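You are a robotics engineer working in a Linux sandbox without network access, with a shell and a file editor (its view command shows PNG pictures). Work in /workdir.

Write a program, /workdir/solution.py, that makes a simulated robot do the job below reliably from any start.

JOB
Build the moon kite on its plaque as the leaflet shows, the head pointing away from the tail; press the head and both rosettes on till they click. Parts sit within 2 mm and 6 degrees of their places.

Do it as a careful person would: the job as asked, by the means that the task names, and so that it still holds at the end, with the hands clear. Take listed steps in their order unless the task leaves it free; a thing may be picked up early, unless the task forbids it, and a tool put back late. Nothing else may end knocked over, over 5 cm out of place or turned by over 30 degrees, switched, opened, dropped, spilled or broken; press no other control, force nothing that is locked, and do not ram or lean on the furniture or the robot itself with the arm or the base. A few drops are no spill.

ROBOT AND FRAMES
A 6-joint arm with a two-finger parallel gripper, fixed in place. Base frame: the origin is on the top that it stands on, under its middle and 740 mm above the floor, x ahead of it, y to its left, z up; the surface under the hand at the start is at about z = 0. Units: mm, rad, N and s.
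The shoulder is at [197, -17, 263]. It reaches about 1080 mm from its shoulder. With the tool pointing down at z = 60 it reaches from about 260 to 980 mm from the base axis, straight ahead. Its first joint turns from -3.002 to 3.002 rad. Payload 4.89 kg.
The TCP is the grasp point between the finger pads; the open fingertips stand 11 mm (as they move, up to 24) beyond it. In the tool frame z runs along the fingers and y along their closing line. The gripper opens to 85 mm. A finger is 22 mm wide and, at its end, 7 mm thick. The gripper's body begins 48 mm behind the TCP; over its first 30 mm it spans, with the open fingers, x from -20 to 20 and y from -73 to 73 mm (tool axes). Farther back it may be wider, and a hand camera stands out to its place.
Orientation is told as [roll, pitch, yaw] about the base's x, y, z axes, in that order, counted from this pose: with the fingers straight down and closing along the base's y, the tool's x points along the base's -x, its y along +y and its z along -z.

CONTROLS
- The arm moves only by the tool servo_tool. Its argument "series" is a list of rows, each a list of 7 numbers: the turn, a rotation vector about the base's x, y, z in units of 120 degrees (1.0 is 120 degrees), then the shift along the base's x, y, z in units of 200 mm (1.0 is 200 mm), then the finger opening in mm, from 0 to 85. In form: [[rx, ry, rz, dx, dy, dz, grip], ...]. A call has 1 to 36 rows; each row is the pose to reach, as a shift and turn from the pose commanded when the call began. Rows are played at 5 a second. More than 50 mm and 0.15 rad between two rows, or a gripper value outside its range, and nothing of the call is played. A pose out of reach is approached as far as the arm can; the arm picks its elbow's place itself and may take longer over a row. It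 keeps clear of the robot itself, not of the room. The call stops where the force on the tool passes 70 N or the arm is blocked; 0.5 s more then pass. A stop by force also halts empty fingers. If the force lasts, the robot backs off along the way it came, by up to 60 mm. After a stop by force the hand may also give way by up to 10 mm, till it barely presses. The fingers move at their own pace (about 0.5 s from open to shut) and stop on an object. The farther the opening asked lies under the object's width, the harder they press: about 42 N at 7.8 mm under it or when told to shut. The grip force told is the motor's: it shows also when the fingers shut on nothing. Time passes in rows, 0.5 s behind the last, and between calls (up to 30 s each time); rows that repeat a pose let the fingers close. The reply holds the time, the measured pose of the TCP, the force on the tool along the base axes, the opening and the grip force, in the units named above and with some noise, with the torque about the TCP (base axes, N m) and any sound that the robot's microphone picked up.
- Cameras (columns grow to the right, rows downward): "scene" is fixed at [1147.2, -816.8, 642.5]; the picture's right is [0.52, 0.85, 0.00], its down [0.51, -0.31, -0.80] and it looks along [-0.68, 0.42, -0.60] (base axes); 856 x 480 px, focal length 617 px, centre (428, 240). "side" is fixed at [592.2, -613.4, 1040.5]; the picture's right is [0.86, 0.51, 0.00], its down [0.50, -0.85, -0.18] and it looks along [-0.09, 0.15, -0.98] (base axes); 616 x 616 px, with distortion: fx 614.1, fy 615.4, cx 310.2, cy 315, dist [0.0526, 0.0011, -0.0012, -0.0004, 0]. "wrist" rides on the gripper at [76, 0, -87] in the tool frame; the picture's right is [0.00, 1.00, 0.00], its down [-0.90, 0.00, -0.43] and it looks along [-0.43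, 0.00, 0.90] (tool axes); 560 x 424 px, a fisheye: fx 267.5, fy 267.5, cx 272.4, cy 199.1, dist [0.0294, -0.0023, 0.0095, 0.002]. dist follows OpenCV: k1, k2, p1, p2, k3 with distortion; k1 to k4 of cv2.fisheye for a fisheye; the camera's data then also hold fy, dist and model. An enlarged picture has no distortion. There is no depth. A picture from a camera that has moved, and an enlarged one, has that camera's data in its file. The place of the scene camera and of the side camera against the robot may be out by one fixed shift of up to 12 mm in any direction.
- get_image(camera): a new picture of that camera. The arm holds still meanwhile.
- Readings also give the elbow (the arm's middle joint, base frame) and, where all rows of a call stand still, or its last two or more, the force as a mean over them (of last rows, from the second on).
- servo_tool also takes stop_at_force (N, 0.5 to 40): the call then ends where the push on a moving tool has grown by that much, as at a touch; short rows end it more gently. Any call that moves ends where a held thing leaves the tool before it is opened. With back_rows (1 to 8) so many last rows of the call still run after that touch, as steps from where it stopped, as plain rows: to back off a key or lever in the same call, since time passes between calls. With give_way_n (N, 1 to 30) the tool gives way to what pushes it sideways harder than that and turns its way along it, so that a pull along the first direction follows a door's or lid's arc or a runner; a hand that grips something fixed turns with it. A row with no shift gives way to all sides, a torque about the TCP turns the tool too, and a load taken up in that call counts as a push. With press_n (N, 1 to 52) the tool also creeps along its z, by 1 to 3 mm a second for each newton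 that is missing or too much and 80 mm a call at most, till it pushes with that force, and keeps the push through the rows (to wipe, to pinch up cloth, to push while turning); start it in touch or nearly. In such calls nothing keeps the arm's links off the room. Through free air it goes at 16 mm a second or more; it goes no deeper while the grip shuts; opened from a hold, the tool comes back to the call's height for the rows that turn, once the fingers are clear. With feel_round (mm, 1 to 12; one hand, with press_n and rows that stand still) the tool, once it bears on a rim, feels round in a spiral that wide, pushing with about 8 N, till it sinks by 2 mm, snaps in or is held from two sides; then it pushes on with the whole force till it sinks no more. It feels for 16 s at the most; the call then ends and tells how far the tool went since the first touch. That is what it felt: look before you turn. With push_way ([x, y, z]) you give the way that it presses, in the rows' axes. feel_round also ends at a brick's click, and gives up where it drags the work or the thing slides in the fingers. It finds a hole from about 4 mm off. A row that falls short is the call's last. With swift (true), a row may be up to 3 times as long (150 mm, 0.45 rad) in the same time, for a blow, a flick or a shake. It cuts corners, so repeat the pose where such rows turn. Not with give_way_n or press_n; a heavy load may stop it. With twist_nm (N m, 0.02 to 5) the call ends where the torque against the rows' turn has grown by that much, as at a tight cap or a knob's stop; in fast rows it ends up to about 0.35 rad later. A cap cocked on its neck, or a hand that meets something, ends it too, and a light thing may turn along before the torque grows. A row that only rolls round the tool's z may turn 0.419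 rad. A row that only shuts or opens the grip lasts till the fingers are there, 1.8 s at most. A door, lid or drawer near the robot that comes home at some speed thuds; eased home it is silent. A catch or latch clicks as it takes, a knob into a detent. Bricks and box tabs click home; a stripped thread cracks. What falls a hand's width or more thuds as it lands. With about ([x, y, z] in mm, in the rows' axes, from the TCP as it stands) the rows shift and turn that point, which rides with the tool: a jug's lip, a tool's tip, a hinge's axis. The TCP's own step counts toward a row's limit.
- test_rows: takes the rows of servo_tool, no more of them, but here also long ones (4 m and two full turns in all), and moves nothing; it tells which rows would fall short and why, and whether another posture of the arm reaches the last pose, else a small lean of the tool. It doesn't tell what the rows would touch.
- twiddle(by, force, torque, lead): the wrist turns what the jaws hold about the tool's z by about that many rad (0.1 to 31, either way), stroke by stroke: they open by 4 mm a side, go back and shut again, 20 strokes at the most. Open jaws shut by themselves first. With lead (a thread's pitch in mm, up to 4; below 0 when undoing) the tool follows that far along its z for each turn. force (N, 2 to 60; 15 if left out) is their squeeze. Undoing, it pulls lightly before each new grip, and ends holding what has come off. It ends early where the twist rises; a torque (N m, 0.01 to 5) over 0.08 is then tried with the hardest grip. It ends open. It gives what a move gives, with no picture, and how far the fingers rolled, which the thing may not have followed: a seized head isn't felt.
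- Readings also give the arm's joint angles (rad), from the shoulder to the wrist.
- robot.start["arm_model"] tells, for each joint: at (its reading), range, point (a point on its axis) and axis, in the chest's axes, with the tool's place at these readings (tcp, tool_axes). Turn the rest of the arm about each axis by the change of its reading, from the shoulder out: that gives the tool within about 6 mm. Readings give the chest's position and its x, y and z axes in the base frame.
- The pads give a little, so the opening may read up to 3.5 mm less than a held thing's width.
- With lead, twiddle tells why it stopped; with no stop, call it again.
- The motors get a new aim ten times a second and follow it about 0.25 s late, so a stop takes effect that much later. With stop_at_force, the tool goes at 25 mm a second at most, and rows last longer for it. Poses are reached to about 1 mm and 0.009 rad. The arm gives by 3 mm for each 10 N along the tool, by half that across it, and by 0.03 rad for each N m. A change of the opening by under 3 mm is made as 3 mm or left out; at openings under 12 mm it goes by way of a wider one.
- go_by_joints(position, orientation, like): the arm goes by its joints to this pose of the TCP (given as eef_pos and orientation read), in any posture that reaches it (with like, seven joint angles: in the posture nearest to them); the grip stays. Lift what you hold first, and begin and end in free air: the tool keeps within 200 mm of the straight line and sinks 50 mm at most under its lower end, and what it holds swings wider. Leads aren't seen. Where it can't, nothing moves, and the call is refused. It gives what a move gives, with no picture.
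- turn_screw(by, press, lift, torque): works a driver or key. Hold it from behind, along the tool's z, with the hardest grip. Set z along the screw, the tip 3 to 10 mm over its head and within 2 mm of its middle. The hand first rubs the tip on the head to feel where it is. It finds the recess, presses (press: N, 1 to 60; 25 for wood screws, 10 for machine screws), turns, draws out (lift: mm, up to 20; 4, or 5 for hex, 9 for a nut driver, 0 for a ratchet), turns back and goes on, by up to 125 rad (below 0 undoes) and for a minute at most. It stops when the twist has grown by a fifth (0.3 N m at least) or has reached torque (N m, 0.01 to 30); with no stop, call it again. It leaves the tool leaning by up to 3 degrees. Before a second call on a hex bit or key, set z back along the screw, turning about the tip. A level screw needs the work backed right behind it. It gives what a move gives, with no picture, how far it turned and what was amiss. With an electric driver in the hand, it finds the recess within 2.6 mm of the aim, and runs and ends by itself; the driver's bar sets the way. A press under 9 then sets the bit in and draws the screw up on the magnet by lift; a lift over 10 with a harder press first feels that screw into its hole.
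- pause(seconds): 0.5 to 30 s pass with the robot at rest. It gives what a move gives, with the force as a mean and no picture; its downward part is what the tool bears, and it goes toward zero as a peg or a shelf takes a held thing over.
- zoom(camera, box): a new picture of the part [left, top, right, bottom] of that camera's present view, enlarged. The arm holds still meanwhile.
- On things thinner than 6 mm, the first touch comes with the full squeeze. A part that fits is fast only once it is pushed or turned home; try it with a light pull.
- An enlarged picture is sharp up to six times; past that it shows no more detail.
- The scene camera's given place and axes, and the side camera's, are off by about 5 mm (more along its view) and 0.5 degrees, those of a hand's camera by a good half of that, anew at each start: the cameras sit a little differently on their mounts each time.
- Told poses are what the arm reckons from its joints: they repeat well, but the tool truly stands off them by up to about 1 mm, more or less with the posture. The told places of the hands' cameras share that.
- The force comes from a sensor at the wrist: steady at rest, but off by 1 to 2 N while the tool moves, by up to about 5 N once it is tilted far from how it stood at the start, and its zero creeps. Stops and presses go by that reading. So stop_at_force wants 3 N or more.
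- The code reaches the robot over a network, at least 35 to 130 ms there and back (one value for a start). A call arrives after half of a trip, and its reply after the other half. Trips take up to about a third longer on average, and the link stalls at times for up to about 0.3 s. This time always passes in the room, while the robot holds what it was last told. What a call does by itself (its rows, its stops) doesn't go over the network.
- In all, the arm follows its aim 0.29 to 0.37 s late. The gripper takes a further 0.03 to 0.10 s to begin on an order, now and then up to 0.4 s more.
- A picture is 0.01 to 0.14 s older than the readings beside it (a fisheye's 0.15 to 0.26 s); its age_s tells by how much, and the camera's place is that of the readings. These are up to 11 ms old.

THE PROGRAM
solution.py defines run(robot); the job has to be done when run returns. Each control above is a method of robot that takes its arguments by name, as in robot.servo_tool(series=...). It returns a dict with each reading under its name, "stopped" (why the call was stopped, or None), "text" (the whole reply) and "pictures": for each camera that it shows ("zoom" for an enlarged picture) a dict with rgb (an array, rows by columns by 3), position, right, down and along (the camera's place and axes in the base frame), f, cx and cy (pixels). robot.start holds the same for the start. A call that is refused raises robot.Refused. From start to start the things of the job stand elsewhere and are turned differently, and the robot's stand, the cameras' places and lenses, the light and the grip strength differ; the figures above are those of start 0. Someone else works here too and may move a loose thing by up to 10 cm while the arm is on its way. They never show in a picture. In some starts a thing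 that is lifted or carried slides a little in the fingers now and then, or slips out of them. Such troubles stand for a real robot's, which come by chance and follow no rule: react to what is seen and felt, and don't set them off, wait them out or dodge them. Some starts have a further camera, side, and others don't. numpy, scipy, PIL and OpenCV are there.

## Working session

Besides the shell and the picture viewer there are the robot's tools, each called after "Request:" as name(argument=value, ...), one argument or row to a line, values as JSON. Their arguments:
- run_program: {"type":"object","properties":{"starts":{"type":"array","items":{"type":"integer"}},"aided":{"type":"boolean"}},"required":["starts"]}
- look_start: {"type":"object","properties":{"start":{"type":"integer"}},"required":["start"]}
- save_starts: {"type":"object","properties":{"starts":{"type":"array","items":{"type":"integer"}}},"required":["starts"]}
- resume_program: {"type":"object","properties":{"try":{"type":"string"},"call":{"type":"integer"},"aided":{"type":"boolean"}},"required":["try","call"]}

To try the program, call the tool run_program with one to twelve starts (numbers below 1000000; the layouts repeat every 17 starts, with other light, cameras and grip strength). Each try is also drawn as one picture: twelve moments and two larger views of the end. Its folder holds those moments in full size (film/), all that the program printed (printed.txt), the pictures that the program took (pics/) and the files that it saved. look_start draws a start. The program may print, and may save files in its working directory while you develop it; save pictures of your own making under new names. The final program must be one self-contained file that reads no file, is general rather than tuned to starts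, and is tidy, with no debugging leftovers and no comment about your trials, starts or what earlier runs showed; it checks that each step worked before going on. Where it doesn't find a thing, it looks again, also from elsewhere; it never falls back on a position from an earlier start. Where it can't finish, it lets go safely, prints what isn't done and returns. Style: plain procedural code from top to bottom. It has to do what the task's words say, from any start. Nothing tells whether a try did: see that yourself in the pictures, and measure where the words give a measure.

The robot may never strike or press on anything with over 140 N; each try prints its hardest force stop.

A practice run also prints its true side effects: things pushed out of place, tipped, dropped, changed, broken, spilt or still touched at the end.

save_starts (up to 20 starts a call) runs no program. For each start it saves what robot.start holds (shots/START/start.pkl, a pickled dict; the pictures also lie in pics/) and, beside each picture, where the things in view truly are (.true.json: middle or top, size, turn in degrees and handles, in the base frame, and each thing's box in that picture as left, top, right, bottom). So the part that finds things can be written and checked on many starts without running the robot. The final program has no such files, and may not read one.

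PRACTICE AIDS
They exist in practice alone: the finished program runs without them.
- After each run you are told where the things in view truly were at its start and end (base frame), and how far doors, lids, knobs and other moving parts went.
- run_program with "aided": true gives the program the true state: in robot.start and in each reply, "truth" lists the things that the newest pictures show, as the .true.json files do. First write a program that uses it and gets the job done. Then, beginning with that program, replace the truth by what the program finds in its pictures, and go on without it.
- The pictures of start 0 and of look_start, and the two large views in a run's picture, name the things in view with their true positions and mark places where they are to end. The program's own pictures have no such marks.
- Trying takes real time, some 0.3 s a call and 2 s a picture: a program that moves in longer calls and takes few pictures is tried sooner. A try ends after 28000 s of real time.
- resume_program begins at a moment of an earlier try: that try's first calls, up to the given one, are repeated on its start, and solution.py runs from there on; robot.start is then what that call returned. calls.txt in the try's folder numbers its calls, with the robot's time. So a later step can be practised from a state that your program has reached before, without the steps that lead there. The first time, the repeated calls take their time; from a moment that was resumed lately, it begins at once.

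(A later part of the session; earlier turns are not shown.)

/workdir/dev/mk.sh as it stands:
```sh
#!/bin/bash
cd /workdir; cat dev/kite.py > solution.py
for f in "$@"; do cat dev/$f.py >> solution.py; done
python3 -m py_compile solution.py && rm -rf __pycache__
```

```bash
cd /workdir; ls runs/019_start121 runs/019_start127; cat dev/sheet.py dev/zs.py dev/ev.sh; tail -30 runs/019_start121/log.txt
```

```text
runs/019_start121:
calls.txt
film
film.png
fit001.jpg
fit002.jpg
fit003.jpg
fit004.jpg
fit005.jpg
fit006.jpg
fit007.jpg
fit008.jpg
fit009.jpg
fit010.jpg
fit011.jpg
fit012.jpg
fit013.jpg
fit014.jpg
fit015.jpg
fit016.jpg
fit017.jpg
fit018.jpg
fit019.jpg
fit020.jpg
fit021.jpg
fit022.jpg
fit023.jpg
fit024.jpg
fit025.jpg
fit026.jpg
fit027.jpg
log.txt
pics
printed.txt
solution.py

runs/019_start127:
calls.txt
film
film.png
fit001.jpg
fit002.jpg
fit003.jpg
fit004.jpg
fit005.jpg
fit006.jpg
fit007.jpg
fit008.jpg
fit009.jpg
fit010.jpg
fit011.jpg
fit012.jpg
fit013.jpg
fit014.jpg
fit015.jpg
fit016.jpg
fit017.jpg
fit018.jpg
fit019.jpg
fit020.jpg
fit021.jpg
fit022.jpg
fit023.jpg
fit024.jpg
fit025.jpg
fit026.jpg
fit027.jpg
fit028.jpg
fit029.jpg
fit030.jpg
fit031.jpg
fit032.jpg
fit033.jpg
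fit034.jpg
fit035.jpg
fit036.jpg
fit037.jpg
fit038.jpg
fit039.jpg
fit040.jpg
fit041.jpg
fit042.jpg
fit043.jpg
fit044.jpg
fit045.jpg
fit046.jpg
fit047.jpg
fit048.jpg
fit049.jpg
fit050.jpg
fit051.jpg
fit052.jpg
fit053.jpg
fit054.jpg
fit055.jpg
fit056.jpg
fit057.jpg
fit058.jpg
fit059.jpg
fit060.jpg
fit061.jpg
fit062.jpg
fit063.jpg
fit064.jpg
fit065.jpg
fit066.jpg
fit067.jpg
fit068.jpg
fit069.jpg
fit070.jpg
fit071.jpg
fit072.jpg
fit073.jpg
fit074.jpg
fit075.jpg
fit076.jpg
fit077.jpg
fit078.jpg
fit079.jpg
fit080.jpg
fit081.jpg
fit082.jpg
fit083.jpg
fit084.jpg
fit085.jpg
fit086.jpg
fit087.jpg
fit088.jpg
fit089.jpg
fit090.jpg
fit091.jpg
fit092.jpg
fit093.jpg
fit094.jpg
fit095.jpg
fit096.jpg
fit097.jpg
fit098.jpg
fit099.jpg
fit100.jpg
fit101.jpg
fit102.jpg
fit103.jpg
fit104.jpg
fit105.jpg
fit106.jpg
fit107.jpg
fit108.jpg
fit109.jpg
fit110.jpg
fit111.jpg
fit112.jpg
fit113.jpg
fit114.jpg
fit115.jpg
fit116.jpg
fit117.jpg
log.txt
pics
printed.txt
solution.py
import sys,cv2,numpy as np
d=sys.argv[1]; ns=sys.argv[2:]
ims=[]
for n in ns:
    im=cv2.imread(f'{d}/fit{int(n):03d}.jpg' if n.isdigit() else f'{d}/{n}')
    k=560/max(im.shape[:2]); im=cv2.resize(im,None,fx=k,fy=k,interpolation=cv2.INTER_AREA) if abs(k-1)>1e-6 else im
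    c=np.zeros((560,560,3),np.uint8); c[:im.shape[0],:im.shape[1]]=im; ims.append(c)
w=2 if len(ims)<=4 else 3
w=min(w,len(ims))
while len(ims)%w: ims.append(np.zeros((560,560,3),np.uint8))
cv2.imwrite('v/sheet.png',np.vstack([np.hstack(ims[i:i+w]) for i in range(0,len(ims),w)]))
import sys,cv2,glob,numpy as np,os
# contact sheet of zoom pictures from call a to b
d=sys.argv[1]; a,b=int(sys.argv[2]),int(sys.argv[3]); S=int(os.environ.get('S',280)); ims=[]
for p in sorted(glob.glob(d+'/pics/*_%s.png'%os.environ.get('K','zoom')),key=lambda p:int(os.path.basename(p).split('_')[0])):
    n=int(os.path.basename(p).split('_')[0])
    if a<=n<=b:
        im=cv2.imread(p); k=S/max(im.shape[:2]); im=cv2.resize(im,None,fx=k,fy=k,interpolation=cv2.INTER_AREA)
        c=np.zeros((S,S,3),np.uint8); c[:im.shape[0],:im.shape[1]]=im[:S,:S]; cv2.putText(c,str(n),(3,18),0,.6,(255,255,0),2); ims.append(c)
w=min(len(ims),1400//S)
while len(ims)%w: ims.append(0*ims[0])
cv2.imwrite('v/sheet.png',np.vstack([np.hstack(ims[i:i+w]) for i in range(0,len(ims),w)]))
#!/bin/bash
# short story of a run
for d in "$@"; do echo "=== $d"; grep -E "^> fetch|^< (fetch|put_on|inspect|grasp False|examine None|line_up False|see_in_hand False|track_plaque False)|STOP|heard|^> (press_home|survey|set_down|rescue|stand_up)" $d/log.txt | cut -c1-${W:-210}; done
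> sightings waist (0, -31, 42)
< sightings [] cpu 0.1
> examine waist (0, -31, 42)
  c184 servo_tool 15  t281 [529.0, -364.5, 115.7] [-0.003, -0.003, -0.146] F [-0.1, 0.5, 0.1]  g 85.3 0.1 
  c185 zoom {'camera': 'wrist', 'box': [185, 33, 368, 301]}
  c186 zoom {'camera': 'wrist', 'box': [113, 33, 447, 342]}
< examine None cpu 0.1
> survey
  c187 servo_tool 20  t286 [529.1, -364.5, 273.8] [0.003, 0.0, -2.438] F [-0.2, -0.3, 0.0]  g 85.3 0.1 
  c188 servo_tool 8  t288 [529.9, -364.1, 334.7] [0.002, 0.002, 2.96] F [-0.4, 0.1, -0.5]  g 85.3 0.1 
  c189 servo_tool 20  t293 [514.3, -97.1, 334.9] [0.0, 0.0, -1.012] F [-0.6, 0.0, -0.2]  g 85.3 0.0 
  c190 servo_tool 20  t298 [498.8, 176.3, 334.9] [0.0, 0.001, 1.358] F [0.0, -0.3, -0.3]  g 85.3 0.1 
  c191 servo_tool 16  t302 [488.1, 360.6, 334.7] [0.0, 0.0, 2.955] F [-0.2, -0.1, 0.2]  g 85.3 0.1 
  c192 get_image {'camera': 'wrist'}
  c193 servo_tool 18  t306 [488.1, 360.4, 334.9] [0.0, -0.001, 1.161] F [-0.4, 0.0, 0.2]  g 85.3 0.0 
  c194 get_image {'camera': 'wrist'}
  c195 servo_tool 20  t311 [488.2, 360.3, 334.4] [-0.002, 0.002, -0.843] F [-0.6, 0.2, 0.2]  g 85.3 0.0 
  c196 get_image {'camera': 'wrist'}
  c197 get_image {'camera': 'scene'}
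  c198 get_image {'camera': 'side'}
< survey None cpu 0.2
> sightings waist (0, -31, 42)
< sightings [] cpu 0.1
> examine waist (0, -31, 42)
  c199 servo_tool 18  t316 [529.4, -364.8, 334.7] [0.0, 0.0, -0.843] F [-0.6, 0.6, 0.3]  g 85.3 0.0 
  c200 servo_tool 9  t319 [529.7, -364.7, 115.8] [0.002, 0.002, -0.142] F [-0.9, -0.1, 0.0]  g 85.3 0.0 
  c201 zoom {'camera': 'wrist', 'box': [185, 33, 368, 301]}
  c202 zoom {'camera': 'wrist', 'box': [113, 33, 447, 342]}
< examine None cpu 0.1
  c203 servo_tool 2  t320 [529.9, -364.6, 200.0] [0.002, 0.002, -0.142] F [-0.3, 0.3, -0.7]  g 85.3 0.0 
```

```bash
cd /workdir; cat dev/debug.py; cat dev/drop.py; cat dev/dropflat.py
```

```text
# ======== development instrumentation ========
import pickle as _pk, time as _tm, traceback as _tb
np.set_printoptions(suppress=True, precision=2, linewidth=200)
_LOG=open('log.txt','w'); _N=[0,0]
def _log(*a): print(*a,file=_LOG,flush=True)
def _p6(m): 
    r,p,y=Rotation.from_matrix(m[:3,:3]).as_euler('xyz',degrees=True); return '(%.2f %.2f %.2f | %.2f %.2f %.2f)'%(*m[:3,3],r,p,y)
_fit=fit
def fit(view,thing,guess,spread,reach=4.0):
    name=thing.get('name','plaque').split()[0]; w,s=_fit(view,thing,guess,spread,reach); _N[0]+=1
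    _log('  fit#%d'%_N[0],name,_p6(w),'share %.2f'%s,'d',untwist(between(guess,w))*[1,1,1,57.3,57.3,57.3],'f%.0f'%view['f'])
    im=np.clip(view['rgb'][...,::-1]*170,0,255).astype(np.uint8).copy()
    for l in thing['edges']:
        for p in project(view,carry(w,l['points'])): cv2.circle(im,tuple(int(a*16) for a in p),10,(0,0,255),-1,cv2.LINE_AA,4)
    for p in project(view,carry(w,find_edges(view,thing,w,.4)[0])): cv2.circle(im,tuple(int(a*16) for a in p),14,(0,255,0),-1,cv2.LINE_AA,4)
    cv2.putText(im,'%d %s %.2f'%(_N[0],name,s),(5,20),0,.6,(255,255,0),2)
    cv2.imwrite('fit%03d.jpg'%_N[0],im)
    return w,s
def _trace(n,show=lambda r:r):
    f=globals()[n]
    def g(*a,**k):
        _log('>',n,*['%s %s'%(x['name'].split()[0],tuple(int(v) for v in x['seat'][:3,3])) for x in a if isinstance(x,dict) and 'seat' in x]); t=_tm.process_time(); r=f(*a,**k)
        def sh(x): return _p6(x) if isinstance(x,np.ndarray) and x.shape==(4,4) else [sh(y) for y in x] if isinstance(x,(list,tuple)) else '..' if isinstance(x,dict) or isinstance(x,np.ndarray) and x.size>16 else round(float(x),2) if isinstance(x,float) else x
        _log('<',n,sh(r),'cpu %.1f'%(_tm.process_time()-t)); return r
    globals()[n]=g
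for _n in ('find_leaflet','calibrate','sightings','examine','grasp','fetch','track_plaque','off_seat','see_in_hand','press','line_up','put_on','inspect','survey','press_home','straighten','put_right','look_down','shows_print','plan_pinch','pinch','bare_place','lay_down','locate_plaque','slide_clear','set_down'):
    if _n in globals(): _trace(_n)
class _Rob:
    def __init__(s,r): s._r=r; s.start=r.start; s.Refused=r.Refused
    def __getattr__(s,n):
        f=getattr(s._r,n)
        def g(**k):
            r=f(**k); _N[1]+=1
            if 'eef_pos' in r:
                extra=[l for l in r['text'].split('\n') if not l.startswith(('time_s','eef_pos','orientation','ft_force','torque','grip_','joint','elbow','chest','mean force','stopped in'))]
                _log('  c%d'%_N[1],n,len(k.get('series',[])),{a:b for a,b in k.items() if a!='series'} or '','t%.0f'%r['time_s'],r['eef_pos'],r['orientation'],'F',r['ft_force'],'STOP '+str(r['stopped'])[:170 if 'limit' in str(r['stopped']) else 60] if r['stopped'] else '','g',r['grip_width'],r['grip_force'],' | '.join(e[:150] for e in extra))
            else: _log('  c%d'%_N[1],n,k)
            return r
        return g
_run=run
_cal=calibrate
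def calibrate(job,views):
    r=_cal(job,views); _log('mount error',untwist(job['mount_error'])*[1,1,1,57.3,57.3,57.3],'plaque',_p6(job['plaque'])); return r
def run(robot):
    _run(_Rob(robot))
    _LOG.flush(); L=open('log.txt').read()
    print('n: fetch %d, put_on False %d, descents %d, survey %d, press_home %d, snaps %d, stops %d, leant %d, lost %d'%(L.count('> fetch'),L.count('< put_on False'),L.count("'stop_at_force': 8"),L.count('> survey'),L.count('> press_home'),L.count('snap'),L.count('STOP'),L.count('leant'),L.count('track_plaque False')), set(l.split('heard:')[1].split('|')[0] for l in L.split('\n') if 'heard:' in l))


# ======== experiment: drop parts on the way ========
_DROPS={'rosette':2,'head':2}; _left={}; _rng=None; _story=[]
TRIES=12
_carry_to=carry_to
def carry_to(job, part, place):
    global _rng
    if _rng is None: _rng=np.random.default_rng(int(abs(job['plaque'][0,3])*1000))
    key=id(part); _left.setdefault(key,_DROPS.get(part['name'].split()[0],0))
    if _left[key]>0 and holding(job) and apart(held(job),place)>8:
        _left[key]-=1
        first,last=carry_route(job,part,held(job),place)[:2]
        move(job,hand_for(job,first),stride=25)
        poses=path(job['hand'],hand_for(job,last),job['hold'],25)
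        k=int(_rng.integers(max(0,len(poses)-9),len(poses))); poses=(poses+[poses[-1]]*3)[:k+3]
        wide=job['reply']['grip_width']+10
        play(job,poses,[job['opening']]*k+[wide]*3); job['opening']=wide
        set_fingers(job,wide)
        at=between(job['plaque'],poses[k]@job['hold'])[:2,3]; _log('DROP',part['name'],at); return False
    return _carry_to(job,part,place)
_run2=run
def run(robot):
    try: _run2(robot)
    except Exception: print(_tb.format_exc())
    out=[]
    for l in open('log.txt'):
        if l.startswith('DROP'): out.append(' |'+l[5]+l[l.index('['):].strip().replace('  ',' '))
        elif l.startswith('> put_right'): out.append('R')
        elif l.startswith('> slide_clear'): out.append('d')
        elif l.startswith('> survey'): out.append('s')
        elif l.startswith('< pinch'): out.append('p' if 'True' in l else 'x')
        elif l.startswith('< grasp'): out.append('g' if 'True' in l else 'X')
        elif l.startswith('< look_down None'): out.append('?')
        elif l.startswith('< put_on True'): out.append('+')
        elif 'left the tool' in l: out.append('~')
        elif 'its limit' in l or 'blocked' in l: out.append('!')
    print(''.join(out))


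# ======== experiment: drop parts on the way ========
_DROPS={'tail':2,'wing':2,'waist':2,'bow':2}; _left={}; _rng=None; _story=[]
TRIES=12
_carry_to=carry_to
def carry_to(job, part, place):
    global _rng
    if _rng is None: _rng=np.random.default_rng(int(abs(job['plaque'][0,3])*1000))
    key=id(part); _left.setdefault(key,_DROPS.get(part['name'].split()[0],0))
    if _left[key]>0 and holding(job) and apart(held(job),place)>8:
        _left[key]-=1
        first,last=carry_route(job,part,held(job),place)[:2]
        move(job,hand_for(job,first),stride=25)
        poses=path(job['hand'],hand_for(job,last),job['hold'],25)
        k=int(_rng.integers(0,len(poses))); poses=(poses+[poses[-1]]*3)[:k+3]
        wide=job['reply']['grip_width']+10
        play(job,poses,[job['opening']]*k+[wide]*3); job['opening']=wide
        set_fingers(job,wide)
        at=between(job['plaque'],poses[k]@job['hold'])[:2,3]; _log('DROP',part['name'],at); return False
    return _carry_to(job,part,place)
_run2=run
def run(robot):
    try: _run2(robot)
    except Exception: print(_tb.format_exc())
    out=[]
    for l in open('log.txt'):
        if l.startswith('DROP'): out.append(' |'+l[5]+l[l.index('['):].strip().replace('  ',' '))
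        elif l.startswith('> put_right'): out.append('R')
        elif l.startswith('> slide_clear'): out.append('d')
        elif l.startswith('> survey'): out.append('s')
        elif l.startswith('< pinch'): out.append('p' if 'True' in l else 'x')
        elif l.startswith('< grasp'): out.append('g' if 'True' in l else 'X')
        elif l.startswith('< look_down None'): out.append('?')
        elif l.startswith('< put_on True'): out.append('+')
        elif 'left the tool' in l: out.append('~')
        elif 'its limit' in l or 'blocked' in l: out.append('!')
    print(''.join(out))
```

```bash
cd /workdir; grep -n "DROP" runs/019_start121/log.txt runs/019_start127/log.txt; awk '/DROP/{n=NR} {a[NR]=$0} END{for(i=n;i<n+30;i++)print substr(a[i],1,170)}' runs/019_start121/log.txt; echo; awk '/DROP/{n=NR} {a[NR]=$0} END{for(i=n;i<n+30;i++)print substr(a[i],1,170)}' runs/019_start127/log.txt
```

```text
runs/019_start121/log.txt:53:DROP tail [ -0. -80.]
runs/019_start121/log.txt:83:DROP tail [ -8.28 -75.17]
runs/019_start121/log.txt:171:DROP wing [-11.25  14.12]
runs/019_start121/log.txt:201:DROP wing [-41.28   1.64]
runs/019_start121/log.txt:301:DROP waist piece [11.93  0.44]
runs/019_start127/log.txt:53:DROP tail [-252.09   28.63]
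runs/019_start127/log.txt:85:DROP tail [ -0. -80.]
runs/019_start127/log.txt:171:DROP wing [-147.52  -34.86]
runs/019_start127/log.txt:201:DROP wing [-78.15 -11.45]
runs/019_start127/log.txt:388:DROP waist piece [227.17 -42.21]
runs/019_start127/log.txt:418:DROP waist piece [35.76 -7.04]
runs/019_start127/log.txt:681:DROP bow [63.49 32.98]
DROP waist piece [11.93  0.44]
< line_up False cpu 0.0
< put_on False cpu 0.0
> fetch waist (0, -31, 42)
> sightings waist (0, -31, 42)
< sightings [] cpu 0.4
> examine waist (0, -31, 42)
  c127 servo_tool 1  t182 [529.3, -364.8, 91.7] [-0.002, 0.005, -0.145] F [0.3, 0.1, -0.5]  g 85.3 0.0 
  c128 servo_tool 3  t183 [529.5, -364.5, 116.3] [-0.002, 0.005, -0.145] F [0.1, 0.0, -0.7]  g 85.3 0.1 
  c129 zoom {'camera': 'wrist', 'box': [185, 33, 368, 301]}
  c130 zoom {'camera': 'wrist', 'box': [113, 33, 447, 342]}
< examine None cpu 0.1
> survey
  c131 servo_tool 18  t188 [529.3, -364.3, 335.0] [-0.005, 0.0, 1.613] F [0.1, -0.1, -1.0]  g 85.3 0.1 
  c132 get_image {'camera': 'wrist'}
  c133 servo_tool 19  t193 [529.3, -364.8, 334.6] [0.002, -0.001, -0.185] F [0.1, 0.2, -0.5]  g 85.3 0.1 
  c134 get_image {'camera': 'wrist'}
  c135 servo_tool 20  t198 [529.6, -364.6, 334.4] [0.0, 0.002, -2.187] F [0.0, 0.1, -0.5]  g 85.3 0.0 
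  c136 get_image {'camera': 'wrist'}
  c137 get_image {'camera': 'scene'}
  c138 get_image {'camera': 'side'}
< survey None cpu 0.1
> sightings waist (0, -31, 42)
< sightings [] cpu 0.1
> examine waist (0, -31, 42)
  c139 servo_tool 21  t203 [529.8, -364.7, 116.1] [0.0, 0.004, -0.142] F [0.0, -0.1, 0.4]  g 85.3 0.2 
  c140 zoom {'camera': 'wrist', 'box': [185, 33, 368, 301]}
  c141 zoom {'camera': 'wrist', 'box': [113, 33, 447, 342]}
< examine None cpu 0.1
> survey

DROP bow [63.49 32.98]
< line_up False cpu 0.0
< put_on False cpu 0.0
> fetch bow (0, 84, 36)
> sightings bow (0, 84, 36)
< sightings [] cpu 0.7
> examine bow (0, 84, 36)
  c270 servo_tool 1  t382 [573.0, -221.6, 92.0] [-0.003, -0.001, 0.052] F [-0.2, -0.5, 0.1]  g 85.1 0.0 
  c271 servo_tool 3  t383 [573.0, -221.2, 117.3] [-0.003, -0.001, 0.052] F [-0.3, -0.2, 0.2]  g 85.1 0.0 
  c272 zoom {'camera': 'wrist', 'box': [212, 33, 342, 310]}
  c273 zoom {'camera': 'wrist', 'box': [195, 33, 425, 347]}
< examine None cpu 0.5
> survey
  c274 servo_tool 18  t388 [549.1, -285.0, 334.7] [-0.004, 0.002, 1.735] F [-0.6, -0.1, 0.0]  g 85.1 0.2 
  c275 get_image {'camera': 'wrist'}
  c276 servo_tool 19  t393 [549.2, -285.1, 334.5] [0.0, -0.002, -0.063] F [-0.6, 0.0, -0.4]  g 85.1 0.1 
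  c277 get_image {'camera': 'wrist'}
  c278 servo_tool 20  t398 [549.4, -284.7, 334.4] [0.0, -0.002, -2.068] F [-0.2, -0.5, 0.1]  g 85.1 0.2 
  c279 get_image {'camera': 'wrist'}
  c280 get_image {'camera': 'scene'}
  c281 get_image {'camera': 'side'}
< survey None cpu 0.1
> sightings bow (0, 84, 36)
< sightings ['(643.74 -278.01 24.00 | 0.00 0.00 4.00)'] cpu 0.8
> examine bow (0, 84, 36)
  c282 servo_tool 21  t404 [643.8, -278.4, 111.8] [0.002, 0.003, 0.07] F [-0.6, -0.3, 0.4]  g 85.1 0.2 
  c283 zoom {'camera': 'wrist', 'box': [212, 33, 342, 310]}
  fit#71 bow (640.84 -279.28 14.16 | -29.23 -14.45 -0.62) share 0.02 d [  7.17  -1.41  -9.84 -30.11 -11.93 -12.08] f479
  fit#72 bow (640.40 -277.14 2.80 | -57.17 4.90 4.43) share 0.05 d [ -0.69   1.45  -3.2  -56.96   6.27  -0.82] f479
  fit#73 bow (640.84 -279.28 14.16 | -29.23 -14.45 -0.62) share 0.02 d [  7.17  -1.41  -9.84 -30.11 -11.93 -12.08] f479
```

```bash
cd /workdir; ls runs/019_start121/pics | sed -n 1,200p | tr '\n' ' ' | cut -c1-1500; python3 dev/sheet.py runs/019_start121 pics/130_zoom.png pics/132_wrist.png ; cp v/sheet.png v/a.png; python3 dev/sheet.py runs/019_start127 pics/283_zoom.png pics/275_wrist.png; python3 -c "
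import cv2,numpy as np
cv2.imwrite('v/sheet.png',np.vstack([cv2.imread('v/a.png'),cv2.imread('v/sheet.png')]))"
```

```text
000_scene.json 000_scene.png 000_side.json 000_side.png 000_wrist.json 000_wrist.png 002_scene.json 002_scene.png 003_side.json 003_side.png 006_wrist.json 006_wrist.png 008_wrist.json 008_wrist.png 011_wrist.json 011_wrist.png 012_scene.json 012_scene.png 013_side.json 013_side.png 014_zoom.json 014_zoom.png 016_zoom.json 016_zoom.png 019_zoom.json 019_zoom.png 021_zoom.json 021_zoom.png 025_zoom.json 025_zoom.png 037_zoom.json 037_zoom.png 041_zoom.json 041_zoom.png 054_zoom.json 054_zoom.png 058_zoom.json 058_zoom.png 066_wrist.json 066_wrist.png 067_zoom.json 067_zoom.png 071_zoom.json 071_zoom.png 077_wrist.json 077_wrist.png 078_zoom.json 078_zoom.png 081_zoom.json 081_zoom.png 083_zoom.json 083_zoom.png 095_zoom.json 095_zoom.png 099_zoom.json 099_zoom.png 111_zoom.json 111_zoom.png 114_zoom.json 114_zoom.png 124_wrist.json 124_wrist.png 125_zoom.json 125_zoom.png 128_zoom.json 128_zoom.png 134_wrist.json 134_wrist.png 135_zoom.json 135_zoom.png 137_wrist.json 137_wrist.png 138_zoom.json 138_zoom.png 141_zoom.json 141_zoom.png 143_zoom.json 143_zoom.png 154_zoom.json 154_zoom.png 155_zoom.json 155_zoom.png 158_wrist.json 158_wrist.png 160_wrist.json 160_wrist.png 163_wrist.json 163_wrist.png 164_scene.json 164_scene.png 165_side.json 165_side.png 167_zoom.json 167_zoom.png 168_zoom.json 168_zoom.png 170_wrist.json 170_wrist.png 173_wrist.json 173_wrist.png 175_wrist.json 175_wrist.png 176_scene.json 176_scene.png 177_side.json 177_side.png 179_zoom.json 179_zoom.png 18[ WARN:0@0.010] global loadsave.cpp:275 findDecoder imread_('runs/019_start121/pics/130_zoom.png'): can't open/read file: check file path/integrity
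Traceback (most recent call last):
  File "/workdir/dev/sheet.py", line 6, in <module>
    k=560/max(im.shape[:2]); im=cv2.resize(im,None,fx=k,fy=k,interpolation=cv2.INTER_AREA) if abs(k-1)>1e-6 else im
              ^^^^^^^^
AttributeError: 'NoneType' object has no attribute 'shape'
[ WARN:0@0.010] global loadsave.cpp:275 findDecoder imread_('runs/019_start127/pics/283_zoom.png'): can't open/read file: check file path/integrity
Traceback (most recent call last):
  File "/workdir/dev/sheet.py", line 6, in <module>
    k=560/max(im.shape[:2]); im=cv2.resize(im,None,fx=k,fy=k,interpolation=cv2.INTER_AREA) if abs(k-1)>1e-6 else im
              ^^^^^^^^
AttributeError: 'NoneType' object has no attribute 'shape'
```

View /workdir/v/sheet.png

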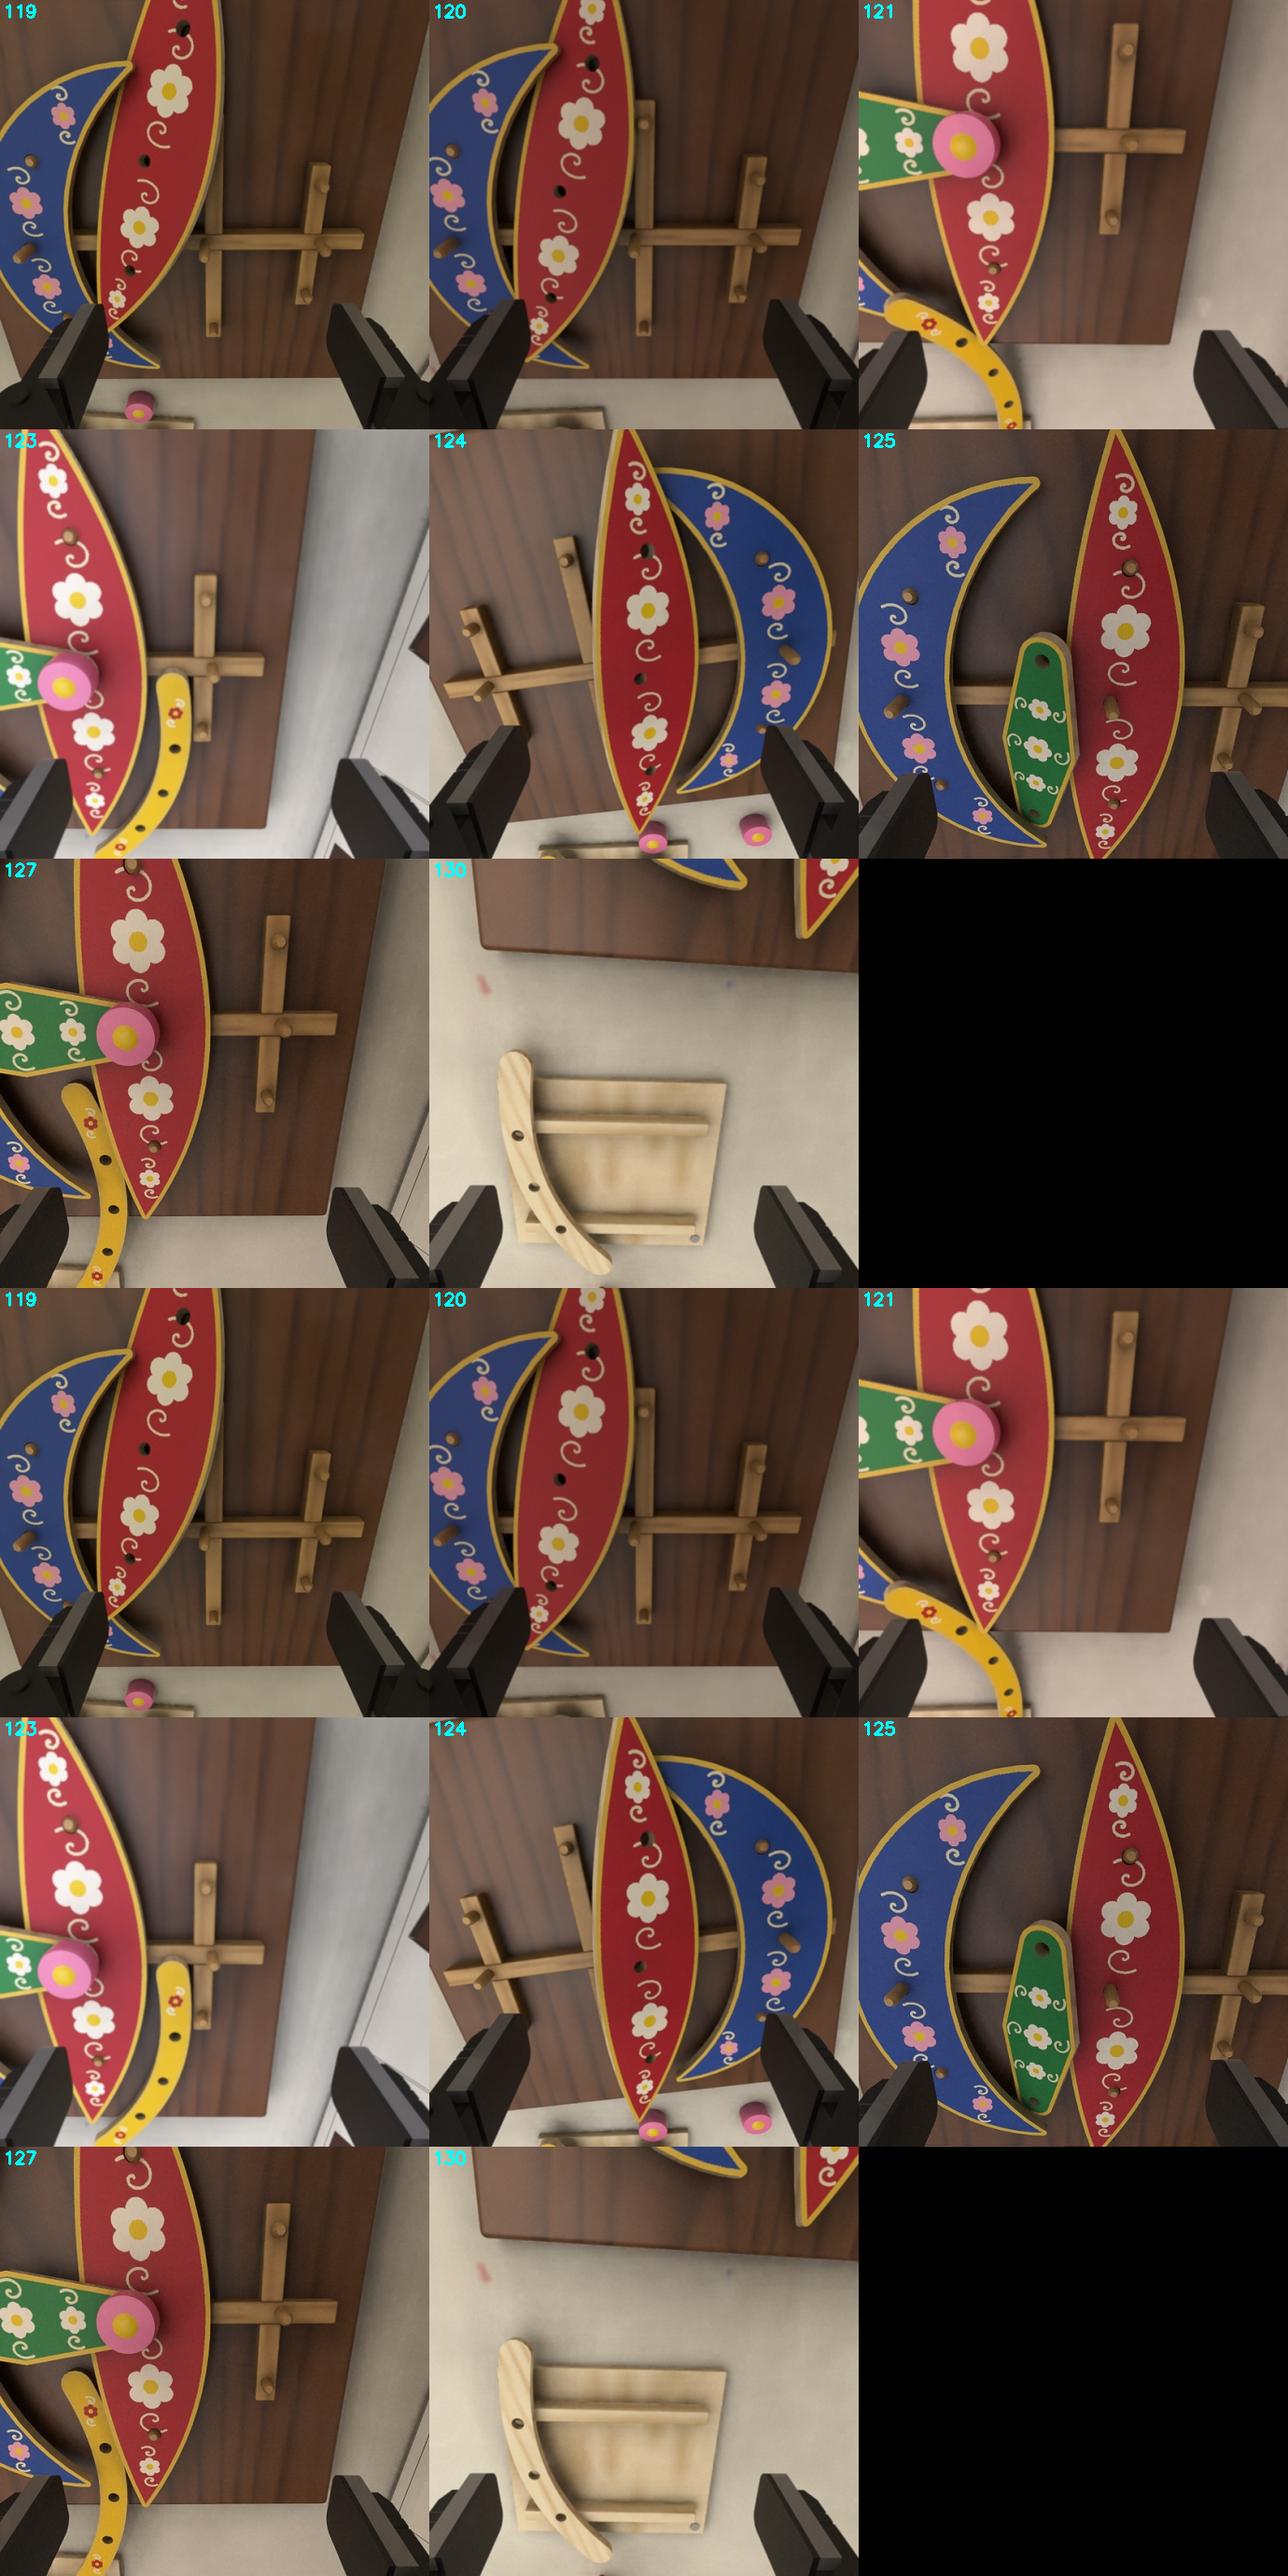

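```bash
cd /workdir; ls runs/019_start127/pics | grep png | tail -75 | tr '\n' ' '; python3 dev/sheet.py runs/019_start121 pics/155_zoom.png pics/158_wrist.png ../019_start127/fit071.jpg ../019_start127/fit080.jpg
```

```text
180_zoom.png 191_zoom.png 194_zoom.png 205_zoom.png 209_zoom.png 219_zoom.png 222_zoom.png 233_wrist.png 234_zoom.png 237_zoom.png 243_wrist.png 244_zoom.png 246_zoom.png 248_zoom.png 257_wrist.png 258_zoom.png 261_zoom.png 269_wrist.png 270_zoom.png 272_zoom.png 275_zoom.png 283_wrist.png 284_zoom.png 287_zoom.png 294_wrist.png 295_zoom.png 298_zoom.png 300_zoom.png 310_zoom.png 311_zoom.png 314_wrist.png 316_wrist.png 318_wrist.png 319_scene.png 320_side.png 322_zoom.png 323_zoom.png 325_zoom.png 326_zoom.png 328_wrist.png 330_wrist.png 333_wrist.png 334_scene.png 335_side.png 337_zoom.png 338_zoom.png 340_zoom.png 341_zoom.png 343_wrist.png 345_wrist.png 348_wrist.png 349_scene.png 350_side.png 352_zoom.png 353_zoom.png 355_zoom.png 356_zoom.png 358_wrist.png 360_wrist.png 363_wrist.png 364_scene.png 365_side.png 367_zoom.png 368_zoom.png 370_zoom.png 371_zoom.png 379_wrist.png 381_wrist.png 383_wrist.png 384_scene.png 385_side.png 389_zoom.png 390_zoom.png 392_zoom.png 393_zoom.png 
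```

View /workdir/v/sheet.png

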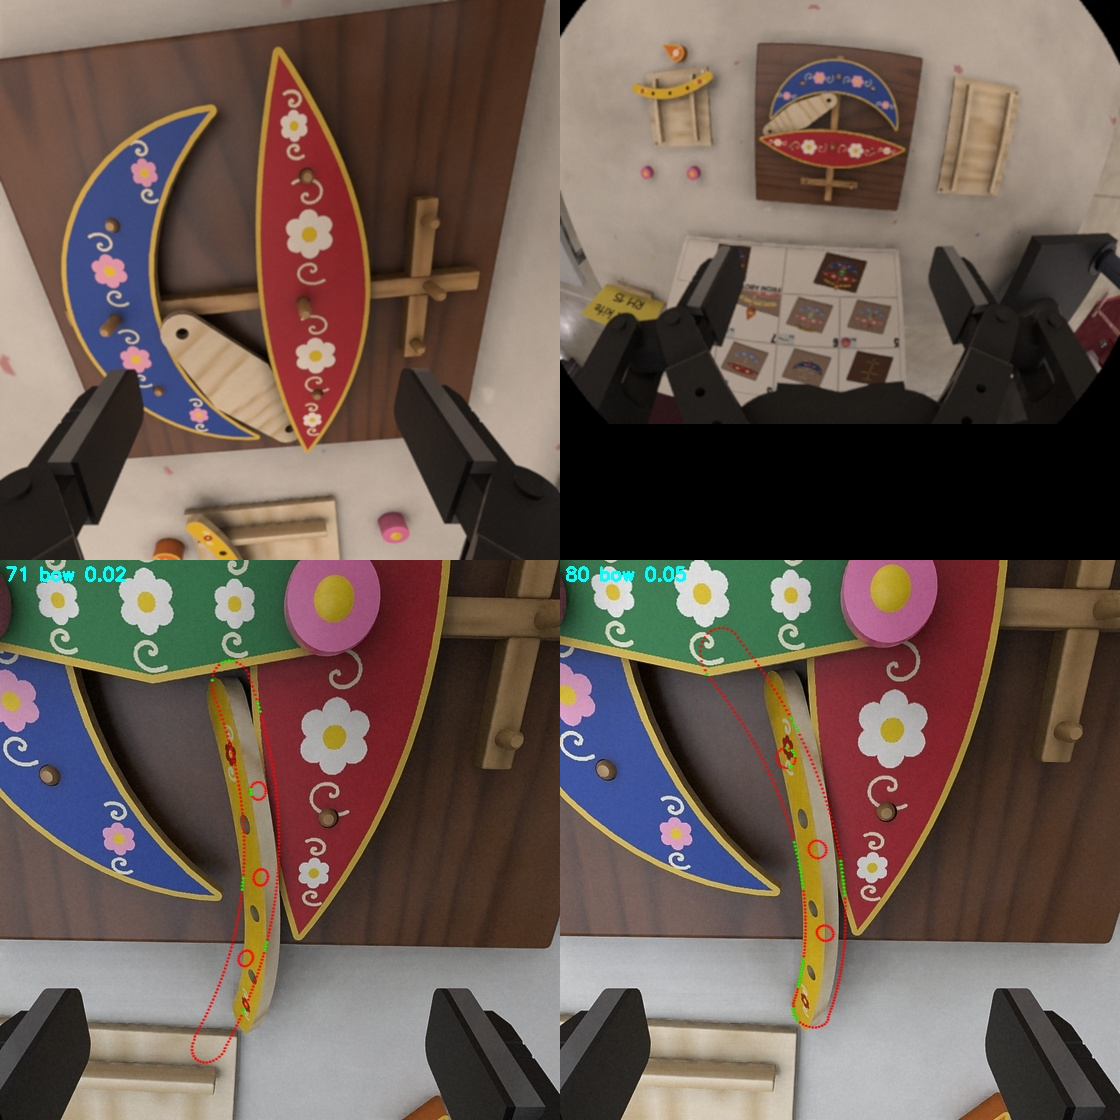

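```bash
cd /workdir; cp dev/kite.py dev/kite_v7.py
dev/mk.sh debug drop; awk 'length>120' dev/kite.py | wc -l
```

```text
12
```

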